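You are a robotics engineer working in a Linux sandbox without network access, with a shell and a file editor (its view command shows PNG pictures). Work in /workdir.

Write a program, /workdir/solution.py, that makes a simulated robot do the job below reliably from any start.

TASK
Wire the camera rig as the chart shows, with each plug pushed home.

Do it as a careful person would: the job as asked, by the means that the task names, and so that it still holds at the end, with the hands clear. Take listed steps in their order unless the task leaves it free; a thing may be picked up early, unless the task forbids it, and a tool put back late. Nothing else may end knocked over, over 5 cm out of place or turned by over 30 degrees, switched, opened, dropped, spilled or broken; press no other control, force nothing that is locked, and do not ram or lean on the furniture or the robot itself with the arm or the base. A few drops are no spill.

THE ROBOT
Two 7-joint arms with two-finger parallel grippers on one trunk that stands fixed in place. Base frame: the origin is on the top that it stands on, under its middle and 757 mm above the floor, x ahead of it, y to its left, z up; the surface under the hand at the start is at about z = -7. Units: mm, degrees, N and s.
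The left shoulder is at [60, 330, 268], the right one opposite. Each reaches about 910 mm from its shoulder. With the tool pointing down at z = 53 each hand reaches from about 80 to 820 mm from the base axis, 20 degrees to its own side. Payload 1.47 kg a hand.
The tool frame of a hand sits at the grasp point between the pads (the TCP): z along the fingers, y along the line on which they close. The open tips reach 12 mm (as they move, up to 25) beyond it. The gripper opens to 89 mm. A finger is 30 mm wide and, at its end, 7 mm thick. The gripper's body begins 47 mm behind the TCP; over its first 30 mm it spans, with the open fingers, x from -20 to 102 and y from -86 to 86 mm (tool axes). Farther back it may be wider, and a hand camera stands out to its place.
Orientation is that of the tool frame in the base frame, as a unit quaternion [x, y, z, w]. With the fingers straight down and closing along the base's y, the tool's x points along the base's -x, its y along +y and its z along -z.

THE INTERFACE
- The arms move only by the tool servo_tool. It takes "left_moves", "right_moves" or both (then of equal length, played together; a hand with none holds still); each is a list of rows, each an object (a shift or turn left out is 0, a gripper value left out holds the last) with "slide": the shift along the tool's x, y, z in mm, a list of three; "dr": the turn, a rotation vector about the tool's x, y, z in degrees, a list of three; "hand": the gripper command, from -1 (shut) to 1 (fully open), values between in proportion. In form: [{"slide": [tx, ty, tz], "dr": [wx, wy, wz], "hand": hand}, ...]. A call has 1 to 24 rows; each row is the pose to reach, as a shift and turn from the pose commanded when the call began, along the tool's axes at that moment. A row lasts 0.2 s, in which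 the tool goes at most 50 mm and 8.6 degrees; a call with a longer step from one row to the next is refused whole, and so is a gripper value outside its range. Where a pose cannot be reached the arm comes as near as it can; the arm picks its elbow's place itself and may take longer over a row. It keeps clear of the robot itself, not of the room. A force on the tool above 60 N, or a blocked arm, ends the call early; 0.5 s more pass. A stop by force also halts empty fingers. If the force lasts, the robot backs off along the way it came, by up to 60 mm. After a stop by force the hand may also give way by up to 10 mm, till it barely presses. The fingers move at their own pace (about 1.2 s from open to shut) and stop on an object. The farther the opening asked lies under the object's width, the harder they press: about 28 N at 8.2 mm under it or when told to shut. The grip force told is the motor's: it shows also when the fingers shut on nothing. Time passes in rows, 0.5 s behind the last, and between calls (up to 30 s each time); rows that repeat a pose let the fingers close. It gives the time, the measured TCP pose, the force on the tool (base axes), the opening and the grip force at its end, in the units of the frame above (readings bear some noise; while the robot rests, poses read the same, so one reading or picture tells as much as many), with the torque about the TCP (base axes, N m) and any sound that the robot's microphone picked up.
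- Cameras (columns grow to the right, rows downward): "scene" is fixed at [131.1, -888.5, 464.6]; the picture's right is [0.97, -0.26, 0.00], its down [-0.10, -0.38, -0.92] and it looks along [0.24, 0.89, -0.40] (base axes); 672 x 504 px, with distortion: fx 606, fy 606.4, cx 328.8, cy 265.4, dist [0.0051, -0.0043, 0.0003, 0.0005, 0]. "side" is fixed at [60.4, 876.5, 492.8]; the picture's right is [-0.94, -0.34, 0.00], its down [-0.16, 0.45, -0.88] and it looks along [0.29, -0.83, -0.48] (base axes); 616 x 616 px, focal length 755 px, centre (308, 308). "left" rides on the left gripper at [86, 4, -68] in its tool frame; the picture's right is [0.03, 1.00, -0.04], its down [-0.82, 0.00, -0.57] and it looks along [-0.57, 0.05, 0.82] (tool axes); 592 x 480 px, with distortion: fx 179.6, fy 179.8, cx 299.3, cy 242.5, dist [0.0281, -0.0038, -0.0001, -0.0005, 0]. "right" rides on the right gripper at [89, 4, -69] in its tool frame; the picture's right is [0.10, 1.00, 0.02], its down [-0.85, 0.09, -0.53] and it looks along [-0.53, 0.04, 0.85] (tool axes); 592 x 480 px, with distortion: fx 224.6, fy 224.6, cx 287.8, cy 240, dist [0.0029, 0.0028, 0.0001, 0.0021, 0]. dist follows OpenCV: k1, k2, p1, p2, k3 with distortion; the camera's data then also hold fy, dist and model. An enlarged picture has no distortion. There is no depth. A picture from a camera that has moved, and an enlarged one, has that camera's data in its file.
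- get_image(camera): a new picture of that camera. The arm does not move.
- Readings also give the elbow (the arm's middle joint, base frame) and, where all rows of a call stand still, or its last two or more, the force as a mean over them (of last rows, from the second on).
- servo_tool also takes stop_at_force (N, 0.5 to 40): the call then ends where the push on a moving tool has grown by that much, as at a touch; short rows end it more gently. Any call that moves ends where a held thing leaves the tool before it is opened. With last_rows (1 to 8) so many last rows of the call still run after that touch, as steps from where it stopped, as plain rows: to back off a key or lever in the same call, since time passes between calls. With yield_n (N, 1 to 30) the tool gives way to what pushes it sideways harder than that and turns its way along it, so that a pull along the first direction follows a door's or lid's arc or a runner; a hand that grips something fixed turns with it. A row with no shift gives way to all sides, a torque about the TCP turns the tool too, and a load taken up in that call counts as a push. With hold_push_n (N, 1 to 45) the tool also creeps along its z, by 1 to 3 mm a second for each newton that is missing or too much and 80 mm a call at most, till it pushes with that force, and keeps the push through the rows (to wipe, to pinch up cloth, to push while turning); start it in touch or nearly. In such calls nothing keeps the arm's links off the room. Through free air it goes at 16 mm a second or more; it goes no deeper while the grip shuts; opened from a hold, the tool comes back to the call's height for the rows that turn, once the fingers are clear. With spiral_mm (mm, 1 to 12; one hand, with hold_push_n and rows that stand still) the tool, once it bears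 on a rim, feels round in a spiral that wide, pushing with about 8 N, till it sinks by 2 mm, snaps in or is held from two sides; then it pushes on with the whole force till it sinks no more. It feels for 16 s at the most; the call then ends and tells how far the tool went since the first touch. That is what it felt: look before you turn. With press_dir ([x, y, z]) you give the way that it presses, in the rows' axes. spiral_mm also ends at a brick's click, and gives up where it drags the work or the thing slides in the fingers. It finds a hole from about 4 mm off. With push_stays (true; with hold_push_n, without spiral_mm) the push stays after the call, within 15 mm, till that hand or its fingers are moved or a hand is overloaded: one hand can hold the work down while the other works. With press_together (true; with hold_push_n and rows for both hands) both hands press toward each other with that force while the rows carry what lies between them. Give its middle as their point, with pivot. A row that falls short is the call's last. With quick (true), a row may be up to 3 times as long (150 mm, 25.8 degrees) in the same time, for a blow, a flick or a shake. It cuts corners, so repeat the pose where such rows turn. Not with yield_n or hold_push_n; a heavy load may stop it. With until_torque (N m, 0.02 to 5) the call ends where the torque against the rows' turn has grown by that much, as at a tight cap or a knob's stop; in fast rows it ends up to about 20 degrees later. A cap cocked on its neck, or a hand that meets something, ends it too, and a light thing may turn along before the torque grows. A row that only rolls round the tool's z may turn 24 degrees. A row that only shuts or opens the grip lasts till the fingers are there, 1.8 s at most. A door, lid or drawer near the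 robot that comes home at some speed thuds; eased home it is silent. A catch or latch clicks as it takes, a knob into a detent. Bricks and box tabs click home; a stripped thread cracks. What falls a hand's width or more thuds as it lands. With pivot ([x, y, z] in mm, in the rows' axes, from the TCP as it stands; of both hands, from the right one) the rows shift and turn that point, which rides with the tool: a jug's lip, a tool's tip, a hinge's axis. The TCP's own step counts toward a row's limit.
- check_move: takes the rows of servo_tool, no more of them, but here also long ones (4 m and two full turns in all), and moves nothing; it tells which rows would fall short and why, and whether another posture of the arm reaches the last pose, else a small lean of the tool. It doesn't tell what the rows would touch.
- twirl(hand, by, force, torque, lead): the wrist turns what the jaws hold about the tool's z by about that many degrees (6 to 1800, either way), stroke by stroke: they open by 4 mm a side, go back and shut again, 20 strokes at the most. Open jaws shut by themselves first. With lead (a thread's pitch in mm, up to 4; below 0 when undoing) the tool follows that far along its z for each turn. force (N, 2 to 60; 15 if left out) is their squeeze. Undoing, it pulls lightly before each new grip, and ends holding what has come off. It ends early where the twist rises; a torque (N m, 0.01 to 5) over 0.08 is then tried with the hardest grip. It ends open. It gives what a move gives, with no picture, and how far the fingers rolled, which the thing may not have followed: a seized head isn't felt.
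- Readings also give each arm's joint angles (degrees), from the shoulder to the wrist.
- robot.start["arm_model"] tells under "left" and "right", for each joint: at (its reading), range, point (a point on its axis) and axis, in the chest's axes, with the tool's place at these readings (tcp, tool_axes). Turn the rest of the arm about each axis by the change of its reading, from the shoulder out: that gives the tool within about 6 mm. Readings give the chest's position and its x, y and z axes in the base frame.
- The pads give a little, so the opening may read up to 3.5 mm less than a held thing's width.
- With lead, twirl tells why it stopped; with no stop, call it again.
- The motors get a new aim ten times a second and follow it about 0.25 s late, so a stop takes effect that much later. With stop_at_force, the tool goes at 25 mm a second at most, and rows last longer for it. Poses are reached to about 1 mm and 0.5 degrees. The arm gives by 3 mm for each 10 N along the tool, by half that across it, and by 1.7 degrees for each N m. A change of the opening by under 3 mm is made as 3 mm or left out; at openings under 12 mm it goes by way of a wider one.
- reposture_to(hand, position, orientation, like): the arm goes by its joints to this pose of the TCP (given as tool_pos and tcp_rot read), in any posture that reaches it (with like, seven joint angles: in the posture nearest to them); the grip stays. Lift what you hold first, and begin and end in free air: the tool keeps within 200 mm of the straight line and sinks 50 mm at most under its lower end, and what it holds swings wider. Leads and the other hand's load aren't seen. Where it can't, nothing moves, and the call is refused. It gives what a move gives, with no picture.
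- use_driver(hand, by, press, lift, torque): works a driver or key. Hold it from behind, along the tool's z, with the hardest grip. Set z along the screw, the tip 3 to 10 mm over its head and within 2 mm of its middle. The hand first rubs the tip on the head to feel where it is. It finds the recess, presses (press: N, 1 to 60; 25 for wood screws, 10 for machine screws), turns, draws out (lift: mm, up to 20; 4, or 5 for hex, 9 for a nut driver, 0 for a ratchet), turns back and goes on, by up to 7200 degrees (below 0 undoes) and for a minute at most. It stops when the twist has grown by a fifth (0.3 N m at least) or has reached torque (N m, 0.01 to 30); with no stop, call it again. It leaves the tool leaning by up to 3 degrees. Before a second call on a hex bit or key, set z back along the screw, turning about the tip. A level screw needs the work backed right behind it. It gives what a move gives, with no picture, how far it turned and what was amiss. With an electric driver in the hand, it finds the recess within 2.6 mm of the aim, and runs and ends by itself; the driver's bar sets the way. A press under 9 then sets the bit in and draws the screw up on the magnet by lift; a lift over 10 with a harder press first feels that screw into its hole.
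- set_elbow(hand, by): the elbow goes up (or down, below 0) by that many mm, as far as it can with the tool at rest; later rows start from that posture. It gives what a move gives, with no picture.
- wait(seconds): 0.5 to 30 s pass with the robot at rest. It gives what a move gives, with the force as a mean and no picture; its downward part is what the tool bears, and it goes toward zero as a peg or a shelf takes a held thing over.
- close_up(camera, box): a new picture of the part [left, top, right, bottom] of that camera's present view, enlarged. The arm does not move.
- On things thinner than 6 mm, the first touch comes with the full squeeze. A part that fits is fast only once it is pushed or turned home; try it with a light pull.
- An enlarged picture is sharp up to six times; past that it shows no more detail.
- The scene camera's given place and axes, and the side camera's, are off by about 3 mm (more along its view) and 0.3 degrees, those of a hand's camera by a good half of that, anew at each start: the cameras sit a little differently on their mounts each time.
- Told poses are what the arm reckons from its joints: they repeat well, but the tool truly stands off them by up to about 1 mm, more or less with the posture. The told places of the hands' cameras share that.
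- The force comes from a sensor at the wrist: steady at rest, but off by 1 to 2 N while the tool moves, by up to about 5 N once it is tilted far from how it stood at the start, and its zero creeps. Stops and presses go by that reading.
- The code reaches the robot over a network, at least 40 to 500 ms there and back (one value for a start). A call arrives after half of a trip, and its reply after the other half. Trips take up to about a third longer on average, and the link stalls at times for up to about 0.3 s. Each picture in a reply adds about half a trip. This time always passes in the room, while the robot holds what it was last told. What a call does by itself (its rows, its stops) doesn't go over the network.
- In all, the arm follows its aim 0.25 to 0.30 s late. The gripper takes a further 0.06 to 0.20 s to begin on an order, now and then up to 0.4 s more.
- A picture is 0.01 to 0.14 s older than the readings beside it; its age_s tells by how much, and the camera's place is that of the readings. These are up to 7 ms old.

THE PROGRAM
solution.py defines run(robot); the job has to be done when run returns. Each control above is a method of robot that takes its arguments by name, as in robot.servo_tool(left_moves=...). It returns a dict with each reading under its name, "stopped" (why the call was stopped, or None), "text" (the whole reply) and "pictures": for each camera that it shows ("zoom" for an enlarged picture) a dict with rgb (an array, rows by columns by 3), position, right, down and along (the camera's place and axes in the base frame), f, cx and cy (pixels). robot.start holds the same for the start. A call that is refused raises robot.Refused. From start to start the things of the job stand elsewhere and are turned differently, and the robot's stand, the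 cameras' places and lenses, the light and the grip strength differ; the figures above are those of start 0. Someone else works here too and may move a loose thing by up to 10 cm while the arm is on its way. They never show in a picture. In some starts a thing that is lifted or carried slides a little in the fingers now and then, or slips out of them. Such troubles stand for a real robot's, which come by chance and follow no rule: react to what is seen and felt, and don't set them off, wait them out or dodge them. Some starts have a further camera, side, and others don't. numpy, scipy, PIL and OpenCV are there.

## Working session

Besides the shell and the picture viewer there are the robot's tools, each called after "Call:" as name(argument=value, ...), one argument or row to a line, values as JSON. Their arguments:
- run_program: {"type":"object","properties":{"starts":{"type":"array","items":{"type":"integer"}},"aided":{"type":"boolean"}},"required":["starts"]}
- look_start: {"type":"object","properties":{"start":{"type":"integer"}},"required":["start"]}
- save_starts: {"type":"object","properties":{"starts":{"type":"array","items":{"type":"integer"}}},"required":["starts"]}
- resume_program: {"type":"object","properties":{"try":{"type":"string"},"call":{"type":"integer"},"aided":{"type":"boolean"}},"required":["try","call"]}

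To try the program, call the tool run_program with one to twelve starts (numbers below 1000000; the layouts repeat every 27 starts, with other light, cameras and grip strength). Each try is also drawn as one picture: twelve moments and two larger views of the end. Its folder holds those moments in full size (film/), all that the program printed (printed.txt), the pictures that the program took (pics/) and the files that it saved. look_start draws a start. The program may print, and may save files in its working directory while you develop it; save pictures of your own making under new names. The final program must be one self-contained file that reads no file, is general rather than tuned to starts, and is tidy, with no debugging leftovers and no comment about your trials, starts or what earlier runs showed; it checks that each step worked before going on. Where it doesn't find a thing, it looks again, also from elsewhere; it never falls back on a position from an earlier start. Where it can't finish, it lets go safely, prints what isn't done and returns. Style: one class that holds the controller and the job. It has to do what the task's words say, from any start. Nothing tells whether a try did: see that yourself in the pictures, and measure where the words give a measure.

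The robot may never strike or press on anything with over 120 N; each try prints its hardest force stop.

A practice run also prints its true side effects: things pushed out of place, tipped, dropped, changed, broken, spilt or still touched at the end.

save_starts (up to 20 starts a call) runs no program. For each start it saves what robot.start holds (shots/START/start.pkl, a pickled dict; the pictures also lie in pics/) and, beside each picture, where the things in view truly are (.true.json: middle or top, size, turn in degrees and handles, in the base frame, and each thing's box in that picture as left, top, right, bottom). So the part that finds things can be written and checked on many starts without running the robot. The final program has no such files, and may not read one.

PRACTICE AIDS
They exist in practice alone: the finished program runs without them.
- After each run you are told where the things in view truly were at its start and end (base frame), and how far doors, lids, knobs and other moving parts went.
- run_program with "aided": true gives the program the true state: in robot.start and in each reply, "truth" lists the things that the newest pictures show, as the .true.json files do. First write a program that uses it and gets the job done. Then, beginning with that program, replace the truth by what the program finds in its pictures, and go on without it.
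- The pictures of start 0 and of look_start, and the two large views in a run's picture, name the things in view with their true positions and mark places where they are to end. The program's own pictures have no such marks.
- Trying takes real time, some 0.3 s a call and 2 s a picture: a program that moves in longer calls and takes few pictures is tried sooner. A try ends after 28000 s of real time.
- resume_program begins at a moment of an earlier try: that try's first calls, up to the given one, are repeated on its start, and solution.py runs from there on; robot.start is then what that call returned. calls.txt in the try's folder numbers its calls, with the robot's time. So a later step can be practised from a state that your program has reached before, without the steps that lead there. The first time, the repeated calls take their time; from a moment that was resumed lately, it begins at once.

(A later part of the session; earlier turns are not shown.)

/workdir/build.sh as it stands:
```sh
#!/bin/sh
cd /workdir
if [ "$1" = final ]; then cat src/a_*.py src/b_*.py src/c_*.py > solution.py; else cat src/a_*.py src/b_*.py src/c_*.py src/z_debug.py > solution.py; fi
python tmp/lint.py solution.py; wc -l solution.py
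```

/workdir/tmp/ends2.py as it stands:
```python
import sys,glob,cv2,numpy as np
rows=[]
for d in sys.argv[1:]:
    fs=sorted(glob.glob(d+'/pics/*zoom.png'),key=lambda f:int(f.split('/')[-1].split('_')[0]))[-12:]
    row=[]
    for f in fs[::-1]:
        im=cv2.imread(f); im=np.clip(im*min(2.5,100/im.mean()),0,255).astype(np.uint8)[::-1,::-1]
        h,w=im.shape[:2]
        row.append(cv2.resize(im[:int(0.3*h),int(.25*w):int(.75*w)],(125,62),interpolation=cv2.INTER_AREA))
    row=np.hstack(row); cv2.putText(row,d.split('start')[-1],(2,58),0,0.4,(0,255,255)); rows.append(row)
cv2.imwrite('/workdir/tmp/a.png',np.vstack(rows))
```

Call:
run_program(
  starts=[757686,556933,824941,802955,640875,531500,440654,319186,433022,145932,532363,930410],
)

```text
start 757686: the program ran to its end; ended at 923 s after 450 calls; force stops 0; side effects: none; picture: runs/050_start757686/film.png
truly, at the start (base frame, mm): red lead middle [225.0, 300.0, -4.0]; red plug middle [328.0, 397.0, -1.0], turned -65.0 degrees; red plug middle [369.0, 285.0, -1.0], turned -80.0 degrees; blue lead middle [289.0, 406.0, -5.0]; blue plug middle [410.0, 424.0, -1.0], turned -95.0 degrees; blue plug middle [402.0, 336.0, -1.0], turned -95.0 degrees; black lead middle [263.0, 169.0, -5.0]; black plug middle [375.0, 185.0, -1.0], turned -113.0 degrees; black plug middle [380.0, 81.0, -1.0], turned -112.0 degrees; green lead middle [266.0, -110.0, -5.0]; green plug middle [358.0, -207.0, -1.0], turned -119.0 degrees; green plug middle [387.0, -135.0, -1.0], turned -122.0 degrees; white lead middle [272.0, -3.0, -5.0]; white plug middle [373.0, -50.0, -1.0], turned -89.0 degrees; white plug middle [405.0, -3.0, -1.0], turned -102.0 degrees; yellow lead middle [161.0, -200.0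, -5.0]
truly, at the end (base frame, mm): red lead middle [360.0, 342.0, 12.0]; red plug middle [472.0, 484.0, 25.0], turned -92.0 degrees; red plug middle [460.0, 199.0, 25.0], turned -93.0 degrees; blue lead middle [353.0, 292.0, 9.0]; blue plug middle [458.0, 390.0, 25.0], turned -93.0 degrees; blue plug middle [448.0, 158.0, 25.0], turned -93.0 degrees; black lead middle [335.0, 213.0, 6.0]; black plug middle [454.0, 295.0, 25.0], turned -92.0 degrees; black plug middle [446.0, 116.0, 25.0], turned -93.0 degrees; green lead middle [326.0, -10.0, 7.0]; green plug middle [437.0, -104.0, 25.0], turned -93.0 degrees; green plug middle [446.0, 74.0, 25.0], turned -92.0 degrees; white lead middle [330.0, -77.0, 9.0]; white plug middle [432.0, -199.0, 25.0], turned -93.0 degrees; white plug middle [443.0, 32.0, 25.0], turned -92.0 degrees; yellow lead middle [338.0, -148.0, 9.0]
All twelve plugs are home.

start 556933: the program ran to its end; ended at 827 s after 429 calls; force stops 0; side effects: none; picture: runs/050_start556933/film.png
truly, at the start (base frame, mm): red lead middle [253.0, 131.0, -1.0]; red plug middle [408.0, 114.0, 3.0], turned -118.0 degrees; red plug middle [344.0, 63.0, 3.0], turned -97.0 degrees; blue lead middle [379.0, 370.0, -1.0]; blue plug middle [472.0, 321.0, 3.0], turned 174.0 degrees; blue plug middle [361.0, 205.0, 3.0], turned -174.0 degrees; black lead middle [245.0, -16.0, -1.0]; black plug middle [375.0, -41.0, 3.0], turned -119.0 degrees; black plug middle [321.0, -121.0, 3.0], turned -122.0 degrees; green lead middle [147.0, -113.0, 3.0]; green plug middle [270.0, -204.0, 3.0], turned -124.0 degrees; green plug middle [240.0, -114.0, 5.0], turned -119.0 degrees; white lead middle [211.0, -101.0, 1.0]; white plug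 middle [323.0, -163.0, 3.0], turned -95.0 degrees; white plug middle [340.0, -72.0, 3.0], turned -99.0 degrees; yellow lead middle [163.0, -208.0, 0.0]
truly, at the end (base frame, mm): red lead middle [397.0, 180.0, 14.0]; red plug middle [535.0, 300.0, 30.0], turned -104.0 degrees; red plug middle [466.0, 27.0, 30.0], turned -105.0 degrees; blue lead middle [373.0, 127.0, 9.0]; blue plug middle [502.0, 210.0, 30.0], turned -105.0 degrees; blue plug middle [445.0, -12.0, 30.0], turned -104.0 degrees; black lead middle [344.0, 60.0, 12.0]; black plug middle [479.0, 118.0, 30.0], turned -104.0 degrees; black plug middle [434.0, -54.0, 29.0], turned -104.0 degrees; green lead middle [295.0, -148.0, 10.0]; green plug middle [381.0, -269.0, 30.0], turned -105.0 degrees; green plug middle [426.0, -97.0, 30.0], turned -104.0 degrees; white lead middle [279.0, -222.0, 12.0]; white plug middle [356.0, -361.0, 30.0], turned -105.0 degrees; white plug middle [413.0, -138.0, 30.0], turned -104.0 degrees; yellow lead middle [301.0, -300.0, 24.0]
All twelve plugs are home.

start 824941: the program ran to its end; ended at 994 s after 471 calls; force stops 0; side effects: none; picture: runs/050_start824941/film.png
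truly, at the start (base frame, mm): red lead middle [227.0, 308.0, -3.0]; red plug middle [366.0, 370.0, -1.0], turned -76.0 degrees; red plug middle [341.0, 308.0, -1.0], turned -62.0 degrees; blue lead middle [343.0, 526.0, -5.0]; blue plug middle [475.0, 458.0, -1.0], turned -131.0 degrees; blue plug middle [392.0, 452.0, -1.0], turned -103.0 degrees; black lead middle [258.0, 209.0, -2.0]; black plug middle [387.0, 220.0, -1.0], turned -112.0 degrees; black plug middle [351.0, 109.0, -1.0], turned -115.0 degrees; green lead middle [207.0, -14.0, -5.0]; green plug middle [262.0, -108.0, -1.0], turned -155.0 degrees; green plug middle [317.0, -98.0, -1.0], turned -129.0 degrees; white lead middle [240.0, -15.0, -2.0]; white plug middle [376.0, -32.0, -1.0], turned -78.0 degrees; white plug middle [337.0, 71.0, -1.0], turned -65.0 degrees; yellow lead middle [96.0, -197.0, -5.0]
truly, at the end (base frame, mm): red lead middle [373.0, 361.0, 7.0]; red plug middle [505.0, 475.0, 26.0], turned -101.0 degrees; red plug middle [451.0, 200.0, 26.0], turned -101.0 degrees; blue lead middle [348.0, 288.0, 10.0]; blue plug middle [477.0, 383.0, 26.0], turned -100.0 degrees; blue plug middle [434.0, 158.0, 26.0], turned -101.0 degrees; black lead middle [331.0, 225.0, 7.0]; black plug middle [459.0, 290.0, 26.0], turned -100.0 degrees; black plug middle [426.0, 115.0, 26.0], turned -101.0 degrees; green lead middle [289.0, -3.0, 8.0]; green plug middle [386.0, -103.0, 27.0], turned -101.0 degrees; green plug middle [419.0, 72.0, 26.0], turned -100.0 degrees; white lead middle [284.0, -48.0, 9.0]; white plug middle [365.0, -194.0, 26.0], turned -105.0 degrees; white plug middle [409.0, 29.0, 26.0], turned -101.0 degrees; yellow lead middle [277.0, -131.0, 10.0]
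All twelve plugs are home.

start 802955: the program ran to its end; ended at 1526 s after 722 calls; force stops 0; side effects: none; picture: runs/050_start802955/film.png
truly, at the start (base frame, mm): red lead middle [282.0, 318.0, -4.0]; red plug middle [404.0, 258.0, -1.0], turned -133.0 degrees; red plug middle [346.0, 196.0, -1.0], turned -136.0 degrees; blue lead middle [255.0, 386.0, -4.0]; blue plug middle [370.0, 432.0, -1.0], turned -84.0 degrees; blue plug middle [380.0, 347.0, 0.0], turned -92.0 degrees; black lead middle [322.0, 162.0, -5.0]; black plug middle [479.0, 135.0, -1.0], turned -99.0 degrees; black plug middle [348.0, 58.0, -1.0], turned -142.0 degrees; green lead middle [224.0, -125.0, -2.0]; green plug middle [310.0, -243.0, -1.0], turned -129.0 degrees; green plug middle [327.0, -157.0, -1.0], turned -139.0 degrees; white lead middle [252.0, -56.0, -4.0]; white plug middle [359.0, -89.0, -1.0], turned -79.0 degrees; white plug middle [383.0, -11.0, -1.0], turned -89.0 degrees; yellow lead middle [131.0, -105.0, -1.0]
truly, at the end (base frame, mm): red lead middle [426.0, 257.0, 10.0]; red plug middle [558.0, 388.0, 25.0], turned -102.0 degrees; red plug middle [495.0, 107.0, 25.0], turned -102.0 degrees; blue lead middle [406.0, 217.0, 9.0]; blue plug middle [528.0, 297.0, 25.0], turned -102.0 degrees; blue plug middle [478.0, 69.0, 26.0], turned -103.0 degrees; black lead middle [385.0, 112.0, 8.0]; black plug middle [508.0, 204.0, 24.0], turned -101.0 degrees; black plug middle [470.0, 29.0, 25.0], turned -102.0 degrees; green lead middle [379.0, -74.0, 22.0]; green plug middle [422.0, -186.0, 25.0], turned -102.0 degrees; green plug middle [462.0, -12.0, 25.0], turned -101.0 degrees; white lead middle [338.0, -136.0, 11.0];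 white plug middle [450.0, -52.0, 24.0], turned -97.0 degrees; white plug middle [401.0, -279.0, 24.0], turned -102.0 degrees; yellow lead middle [325.0, -203.0, 12.0]
All twelve plugs are home.

start 640875: the program ran to its end; ended at 1062 s after 441 calls; force stops 0; side effects: none; picture: runs/050_start640875/film.png
truly, at the start (base frame, mm): red lead middle [324.0, 210.0, 4.0]; red plug middle [466.0, 208.0, 6.0], turned -117.0 degrees; red plug middle [413.0, 94.0, 6.0], turned -115.0 degrees; blue lead middle [314.0, 294.0, 2.0]; blue plug middle [385.0, 409.0, 5.0], turned -45.0 degrees; blue plug middle [427.0, 334.0, 5.0], turned -47.0 degrees; black lead middle [278.0, 39.0, 3.0]; black plug middle [396.0, -11.0, 6.0], turned -139.0 degrees; black plug middle [352.0, -56.0, 6.0], turned -115.0 degrees; green lead middle [171.0, -118.0, 3.0]; green plug middle [273.0, -222.0, 5.0], turned -134.0 degrees; green plug middle [262.0, -137.0, 5.0], turned -164.0 degrees; white lead middle [198.0, -1.0, 2.0]; white plug middle [312.0, -70.0, 5.0], turned -104.0 degrees; white plug middle [320.0, 25.0, 5.0], turned -95.0 degrees; yellow lead middle [143.0, -201.0, 4.0]
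truly, at the end (base frame, mm): red lead middle [401.0, 255.0, 18.0]; red plug middle [538.0, 380.0, 32.0], turned -104.0 degrees; red plug middle [469.0, 103.0, 32.0], turned -104.0 degrees; blue lead middle [381.0, 217.0, 16.0]; blue plug middle [505.0, 290.0, 32.0], turned -104.0 degrees; blue plug middle [449.0, 66.0, 32.0], turned -106.0 degrees; black lead middle [350.0, 118.0, 14.0]; black plug middle [481.0, 198.0, 32.0], turned -103.0 degrees; black plug middle [439.0, 25.0, 31.0], turned -104.0 degrees; green lead middle [298.0, -109.0, 14.0]; green plug middle [385.0, -189.0, 32.0], turned -105.0 degrees; green plug middle [430.0, -17.0, 32.0], turned -103.0 degrees; white lead middle [287.0, -152.0, 15.0]; white plug middle [360.0, -282.0, 31.0], turned -102.0 degrees; white plug middle [418.0, -56.0, 31.0], turned -105.0 degrees; yellow lead middle [283.0, -203.0, 17.0]
All twelve plugs are home.

start 531500: the program ran to its end; ended at 1066 s after 520 calls; force stops 0; side effects: none; picture: runs/050_start531500/film.png
truly, at the start (base frame, mm): red lead middle [288.0, 182.0, -3.0]; red plug middle [399.0, 263.0, 0.0], turned -72.0 degrees; red plug middle [426.0, 180.0, 0.0], turned -72.0 degrees; blue lead middle [228.0, 275.0, -3.0]; blue plug middle [270.0, 403.0, 0.0], turned -46.0 degrees; blue plug middle [359.0, 307.0, 0.0], turned -37.0 degrees; black lead middle [295.0, 51.0, -2.0]; black plug middle [443.0, 106.0, 0.0], turned -80.0 degrees; black plug middle [368.0, 35.0, 0.0], turned -53.0 degrees; green lead middle [308.0, -255.0, -3.0]; green plug middle [437.0, -237.0, 0.0], turned -62.0 degrees; green plug middle [396.0, -159.0, 0.0], turned -62.0 degrees; white lead middle [277.0, 40.0, 0.0]; white plug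 middle [370.0, -50.0, 0.0], turned -103.0 degrees; white plug middle [414.0, 79.0, 0.0], turned -91.0 degrees; yellow lead middle [265.0, -407.0, -3.0]
truly, at the end (base frame, mm): red lead middle [371.0, 252.0, 13.0]; red plug middle [459.0, 418.0, 26.0], turned -86.0 degrees; red plug middle [477.0, 131.0, 26.0], turned -87.0 degrees; blue lead middle [357.0, 195.0, 10.0]; blue plug middle [455.0, 322.0, 26.0], turned -84.0 degrees; blue plug middle [470.0, 90.0, 26.0], turned -87.0 degrees; black lead middle [417.0, 75.0, 17.0]; black plug middle [462.0, 227.0, 26.0], turned -83.0 degrees; black plug middle [473.0, 49.0, 26.0], turned -86.0 degrees; green lead middle [369.0, -101.0, 5.0]; green plug middle [487.0, -170.0, 26.0], turned -88.0 degrees; green plug middle [476.0, 7.0, 26.0], turned -84.0 degrees; white lead middle [390.0, -136.0, 11.0]; white plug middle [492.0, -264.0, 26.0], turned -91.0 degrees; white plug middle [478.0, -32.0, 27.0], turned -87.0 degrees; yellow lead middle [395.0, -221.0, 10.0]
All twelve plugs are home.

start 440654: the program ran to its end; ended at 943 s after 459 calls; force stops 0; side effects: none; picture: runs/050_start440654/film.png
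truly, at the start (base frame, mm): red lead middle [351.0, 126.0, -7.0]; red plug middle [472.0, 117.0, -4.0], turned -114.0 degrees; red plug middle [469.0, 50.0, -4.0], turned -138.0 degrees; blue lead middle [359.0, 274.0, -7.0]; blue plug middle [481.0, 340.0, -4.0], turned -78.0 degrees; blue plug middle [476.0, 236.0, -4.0], turned -83.0 degrees; black lead middle [284.0, -32.0, -5.0]; black plug middle [412.0, 0.0, -4.0], turned -90.0 degrees; black plug middle [395.0, -45.0, -3.0], turned -78.0 degrees; green lead middle [235.0, -281.0, -7.0]; green plug middle [321.0, -331.0, -4.0], turned -89.0 degrees; green plug middle [368.0, -325.0, -4.0], turned -126.0 degrees; white lead middle [299.0, -81.0, -6.0]; white plug middle [424.0, -116.0, -4.0], turned -91.0 degrees; white plug middle [412.0, -76.0, -4.0], turned -105.0 degrees; yellow lead middle [207.0, -526.0, -7.0]
truly, at the end (base frame, mm): red lead middle [409.0, 101.0, 6.0]; red plug middle [531.0, 235.0, 23.0], turned -98.0 degrees; red plug middle [489.0, -45.0, 23.0], turned -99.0 degrees; blue lead middle [382.0, 46.0, 6.0]; blue plug middle [506.0, 143.0, 23.0], turned -98.0 degrees; blue plug middle [471.0, -85.0, 23.0], turned -101.0 degrees; black lead middle [366.0, -23.0, 4.0]; black plug middle [492.0, 49.0, 22.0], turned -98.0 degrees; black plug middle [466.0, -128.0, 23.0], turned -100.0 degrees; green lead middle [332.0, -242.0, 5.0]; green plug middle [435.0, -346.0, 23.0], turned -100.0 degrees; green plug middle [461.0, -171.0, 23.0], turned -97.0 degrees; white lead middle [329.0, -306.0, 6.0]; white plug middle [419.0, -439.0, 23.0], turned -103.0 degrees; white plug middle [454.0, -212.0, 23.0], turned -98.0 degrees; yellow lead middle [330.0, -378.0, 8.0]
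All twelve plugs are home.

start 319186: the program ran to its end; ended at 1415 s after 689 calls; force stops 0; side effects: none; picture: runs/050_start319186/film.png
truly, at the start (base frame, mm): red lead middle [389.0, 369.0, -2.0]; red plug middle [526.0, 369.0, 1.0], turned -109.0 degrees; red plug middle [500.0, 285.0, 1.0], turned -109.0 degrees; blue lead middle [328.0, 448.0, -2.0]; blue plug middle [443.0, 508.0, 1.0], turned -84.0 degrees; blue plug middle [454.0, 416.0, 1.0], turned -80.0 degrees; black lead middle [334.0, 157.0, -3.0]; black plug middle [462.0, 147.0, 1.0], turned -113.0 degrees; black plug middle [427.0, 66.0, 1.0], turned -113.0 degrees; green lead middle [275.0, 16.0, -2.0]; green plug middle [327.0, -103.0, 1.0], turned -138.0 degrees; green plug middle [392.0, -44.0, 1.0], turned -135.0 degrees; white lead middle [291.0, 104.0, -1.0]; white plug middle [392.0, 32.0, 1.0], turned -103.0 degrees; white plug middle [422.0, 110.0, 1.0], turned -103.0 degrees; yellow lead middle [183.0, -196.0, -3.0]
truly, at the end (base frame, mm): red lead middle [471.0, 370.0, 8.0]; red plug middle [610.0, 488.0, 27.0], turned -104.0 degrees; red plug middle [537.0, 213.0, 27.0], turned -105.0 degrees; blue lead middle [452.0, 328.0, 12.0]; blue plug middle [576.0, 399.0, 27.0], turned -105.0 degrees; blue plug middle [517.0, 177.0, 28.0], turned -109.0 degrees; black lead middle [425.0, 208.0, 10.0]; black plug middle [551.0, 306.0, 27.0], turned -102.0 degrees; black plug middle [505.0, 134.0, 27.0], turned -102.0 degrees; green lead middle [390.0, -31.0, 6.0]; green plug middle [450.0, -79.0, 27.0], turned -106.0 degrees; green plug middle [496.0, 93.0, 27.0], turned -103.0 degrees; white lead middle [391.0, -68.0, 12.0]; white plug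 middle [483.0, 52.0, 27.0], turned -101.0 degrees; white plug middle [424.0, -171.0, 27.0], turned -105.0 degrees; yellow lead middle [344.0, -100.0, 9.0]
All twelve plugs are home.

start 433022: the program ran to its end; ended at 1382 s after 577 calls; force stops 0; side effects: none; picture: runs/050_start433022/film.png
truly, at the start (base frame, mm): red lead middle [259.0, 183.0, -5.0]; red plug middle [358.0, 254.0, -2.0], turned -70.0 degrees; red plug middle [404.0, 206.0, -2.0], turned -82.0 degrees; blue lead middle [232.0, 401.0, -5.0]; blue plug middle [339.0, 486.0, -2.0], turned -69.0 degrees; blue plug middle [361.0, 350.0, -2.0], turned -95.0 degrees; black lead middle [238.0, 58.0, -4.0]; black plug middle [338.0, 140.0, -2.0], turned -70.0 degrees; black plug middle [367.0, 57.0, -1.0], turned -72.0 degrees; green lead middle [236.0, -154.0, -5.0]; green plug middle [352.0, -192.0, -2.0], turned -58.0 degrees; green plug middle [356.0, -123.0, -2.0], turned -104.0 degrees; white lead middle [288.0, -15.0, -3.0]; white plug middle [406.0, -88.0, -2.0], turned -109.0 degrees; white plug middle [394.0, -28.0, -2.0], turned -124.0 degrees; yellow lead middle [264.0, -328.0, -5.0]
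truly, at the end (base frame, mm): red lead middle [345.0, 282.0, 7.0]; red plug middle [453.0, 424.0, 25.0], turned -90.0 degrees; red plug middle [451.0, 141.0, 25.0], turned -90.0 degrees; blue lead middle [334.0, 216.0, 7.0]; blue plug middle [442.0, 329.0, 25.0], turned -90.0 degrees; blue plug middle [442.0, 98.0, 25.0], turned -91.0 degrees; black lead middle [328.0, 138.0, 6.0]; black plug middle [442.0, 233.0, 25.0], turned -89.0 degrees; black plug middle [442.0, 55.0, 25.0], turned -90.0 degrees; green lead middle [332.0, -82.0, 6.0]; green plug middle [443.0, -166.0, 25.0], turned -91.0 degrees; green plug middle [444.0, 12.0, 25.0], turned -89.0 degrees; white lead middle [337.0, -133.0, 5.0]; white plug middle [442.0, -261.0, 25.0], turned -91.0 degrees; white plug middle [442.0, -31.0, 24.0], turned -90.0 degrees; yellow lead middle [345.0, -213.0, 9.0]
All twelve plugs are home.

start 145932: the program ran to its end; ended at 1272 s after 536 calls; force stops 0; side effects: none; picture: runs/050_start145932/film.png
truly, at the start (base frame, mm): red lead middle [273.0, 199.0, -6.0]; red plug middle [411.0, 203.0, -2.0], turned -107.0 degrees; red plug middle [385.0, 119.0, -2.0], turned -107.0 degrees; blue lead middle [326.0, 490.0, -6.0]; blue plug middle [446.0, 418.0, -2.0], turned -122.0 degrees; blue plug middle [345.0, 368.0, -2.0], turned -155.0 degrees; black lead middle [245.0, 114.0, -5.0]; black plug middle [319.0, 177.0, -2.0], turned -110.0 degrees; black plug middle [399.0, 60.0, -2.0], turned -95.0 degrees; green lead middle [143.0, -45.0, -6.0]; green plug middle [224.0, -127.0, -2.0], turned -97.0 degrees; green plug middle [291.0, -39.0, -2.0], turned -110.0 degrees; white lead middle [256.0, -43.0, -3.0]; white plug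 middle [368.0, -95.0, -2.0], turned -98.0 degrees; white plug middle [380.0, -8.0, -2.0], turned -98.0 degrees; yellow lead middle [88.0, -207.0, -6.0]
truly, at the end (base frame, mm): red lead middle [400.0, 300.0, 7.0]; red plug middle [540.0, 412.0, 25.0], turned -105.0 degrees; red plug middle [466.0, 138.0, 25.0], turned -105.0 degrees; blue lead middle [371.0, 230.0, 6.0]; blue plug middle [506.0, 323.0, 24.0], turned -105.0 degrees; blue plug middle [447.0, 99.0, 24.0], turned -105.0 degrees; black lead middle [348.0, 178.0, 6.0]; black plug middle [482.0, 231.0, 24.0], turned -105.0 degrees; black plug middle [435.0, 59.0, 24.0], turned -106.0 degrees; green lead middle [290.0, -44.0, 6.0]; green plug middle [381.0, -156.0, 24.0], turned -105.0 degrees; green plug middle [427.0, 17.0, 25.0], turned -104.0 degrees; white lead middle [282.0, -121.0, 10.0]; white plug middle [355.0, -247.0, 25.0], turned -105.0 degrees; white plug middle [414.0, -24.0, 25.0], turned -104.0 degrees; yellow lead middle [273.0, -176.0, 8.0]
All twelve plugs are home.

start 532363: the program ran to its end; ended at 1369 s after 617 calls; force stops 0; side effects: none; picture: runs/050_start532363/film.png
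truly, at the start (base frame, mm): red lead middle [254.0, 131.0, -1.0]; red plug middle [408.0, 114.0, 3.0], turned -118.0 degrees; red plug middle [345.0, 61.0, 3.0], turned -101.0 degrees; blue lead middle [378.0, 370.0, -1.0]; blue plug middle [474.0, 320.0, 3.0], turned 177.0 degrees; blue plug middle [361.0, 207.0, 3.0], turned -175.0 degrees; black lead middle [245.0, -15.0, -1.0]; black plug middle [375.0, -42.0, 3.0], turned -118.0 degrees; black plug middle [320.0, -121.0, 3.0], turned -123.0 degrees; green lead middle [148.0, -112.0, 3.0]; green plug middle [271.0, -203.0, 3.0], turned -124.0 degrees; green plug middle [245.0, -110.0, 5.0], turned -116.0 degrees; white lead middle [212.0, -103.0, 1.0]; white plug middle [323.0, -163.0, 3.0], turned -95.0 degrees; white plug middle [342.0, -73.0, 3.0], turned -97.0 degrees; yellow lead middle [164.0, -208.0, 0.0]
truly, at the end (base frame, mm): red lead middle [397.0, 183.0, 13.0]; red plug middle [536.0, 300.0, 30.0], turned -104.0 degrees; red plug middle [466.0, 27.0, 30.0], turned -105.0 degrees; blue lead middle [367.0, 123.0, 11.0]; blue plug middle [502.0, 211.0, 30.0], turned -105.0 degrees; blue plug middle [445.0, -12.0, 30.0], turned -106.0 degrees; black lead middle [345.0, 61.0, 13.0]; black plug middle [479.0, 118.0, 30.0], turned -104.0 degrees; black plug middle [434.0, -55.0, 30.0], turned -104.0 degrees; green lead middle [330.0, -236.0, 30.0]; green plug middle [381.0, -269.0, 30.0], turned -105.0 degrees; green plug middle [425.0, -98.0, 30.0], turned -102.0 degrees; white lead middle [276.0, -228.0, 14.0]; white plug middle [356.0, -361.0, 30.0], turned -106.0 degrees; white plug middle [412.0, -140.0, 30.0], turned -100.0 degrees; yellow lead middle [292.0, -309.0, 32.0]
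All twelve plugs are home.

start 930410: the program ran to its end; ended at 828 s after 458 calls; force stops 1, the hardest at 60 N; side effects: none; picture: runs/050_start930410/film.png
truly, at the start (base frame, mm): red lead middle [256.0, 215.0, -6.0]; red plug middle [391.0, 237.0, -2.0], turned -111.0 degrees; red plug middle [377.0, 151.0, -2.0], turned -102.0 degrees; blue lead middle [275.0, 332.0, -6.0]; blue plug middle [381.0, 380.0, -2.0], turned -51.0 degrees; blue plug middle [402.0, 308.0, -2.0], turned -91.0 degrees; black lead middle [320.0, -39.0, -5.0]; black plug middle [395.0, 78.0, -2.0], turned -54.0 degrees; black plug middle [451.0, -35.0, -2.0], turned -48.0 degrees; green lead middle [328.0, -165.0, -6.0]; green plug middle [417.0, -270.0, -2.0], turned -139.0 degrees; green plug middle [419.0, -219.0, -2.0], turned -152.0 degrees; white lead middle [302.0, -49.0, -5.0]; white plug middle [423.0, -134.0, -2.0], turned -121.0 degrees; white plug middle [410.0, -34.0, -2.0], turned -106.0 degrees; yellow lead middle [257.0, -430.0, -6.0]
truly, at the end (base frame, mm): red lead middle [388.0, 229.0, 9.0]; red plug middle [500.0, 371.0, 24.0], turned -93.0 degrees; red plug middle [485.0, 88.0, 24.0], turned -93.0 degrees; blue lead middle [372.0, 172.0, 8.0]; blue plug middle [485.0, 277.0, 24.0], turned -93.0 degrees; blue plug middle [473.0, 46.0, 24.0], turned -94.0 degrees; black lead middle [361.0, 102.0, 6.0]; black plug middle [480.0, 181.0, 24.0], turned -92.0 degrees; black plug middle [471.0, 3.0, 24.0], turned -93.0 degrees; green lead middle [353.0, -143.0, 5.0]; green plug middle [461.0, -218.0, 24.0], turned -93.0 degrees; green plug middle [470.0, -40.0, 24.0], turned -92.0 degrees; white lead middle [354.0, -182.0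, 7.0]; white plug middle [454.0, -312.0, 24.0], turned -94.0 degrees; white plug middle [466.0, -82.0, 24.0], turned -92.0 degrees; yellow lead middle [359.0, -259.0, 10.0]
All twelve plugs are home.
```

```bash
cd /workdir && python tmp/ends2.py runs/050* && grep -v "servo_tool$\|close_up$\|check_move$" runs/050_start930410/calls.txt | head -20
```

```text
3 2.7 s get_image
4 2.8 s get_image
113 183.8 s set_elbow
120 199.2 s set_elbow
133 228.6 s reposture_to
248 464.8 s reposture_to
354 656.0 s set_elbow
401 751.0 s reposture_to
417 775.0 s set_elbow
438 804.4 s reposture_to
```

View /workdir/tmp/a.png

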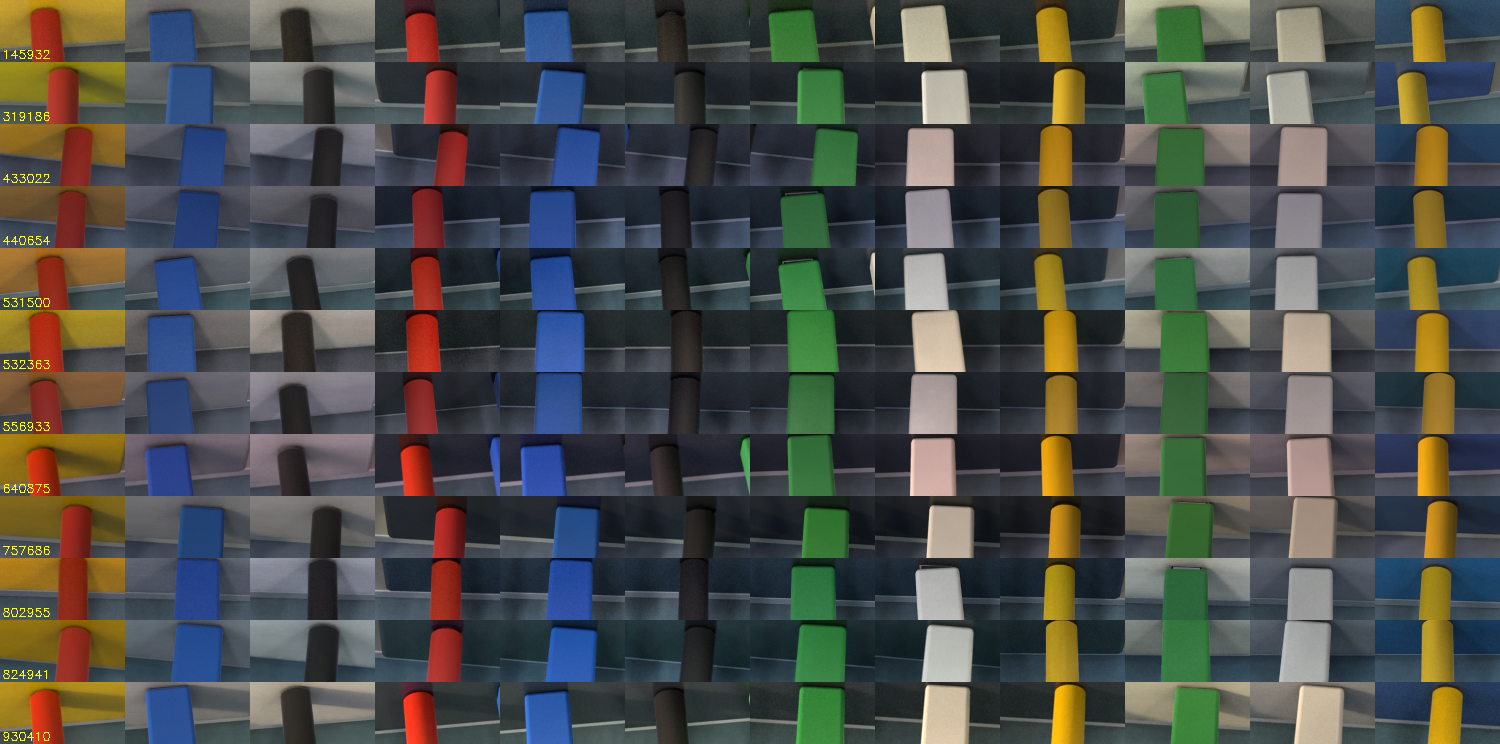

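View /workdir/runs/050_start930410/film.png

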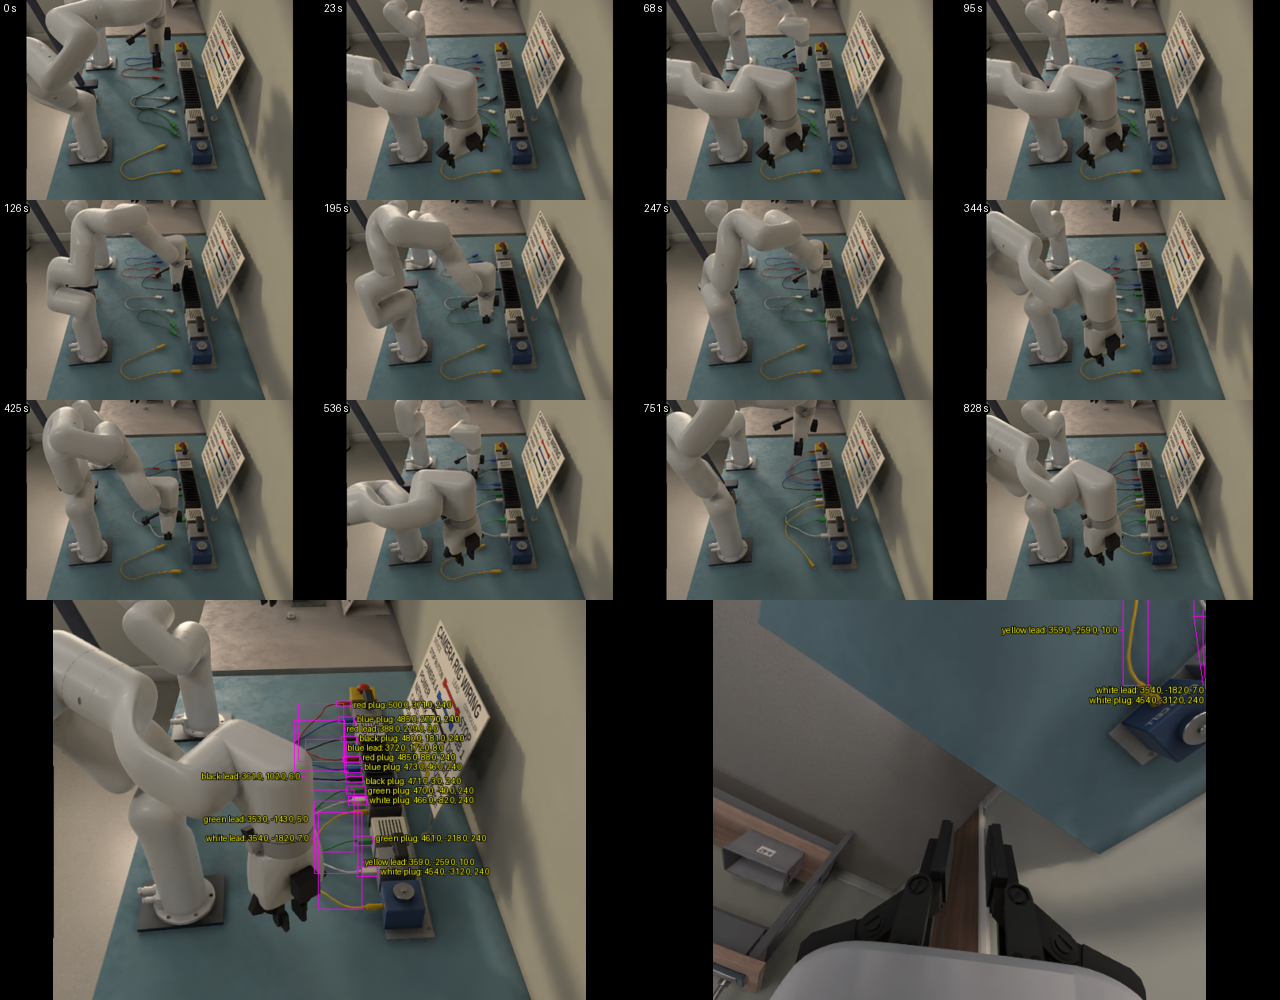

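```bash
cd /workdir && cp solution.py tmp/final_050.py && ./build.sh && python - <<'E'
import random,glob
random.seed(51)
done={int(d.split('start')[1]) for d in glob.glob('/workdir/runs/*_start*')}
for L in ([0,1,6,7,8,9,11,13,15,16,18],[20,21,22,25,26,2,3,10,17,23,9,14]):
    print([next(n for n in iter(lambda:random.randrange(10000,1000000),None) if n%27==l and n not in done) for l in L])
E
```

```text
1713 solution.py
[252639, 584740, 655755, 585934, 575459, 830313, 15725, 420835, 564990, 677041, 472086]
[856379, 51024, 431806, 806461, 828980, 61481, 362208, 438463, 485396, 864455, 484875, 665321]
```

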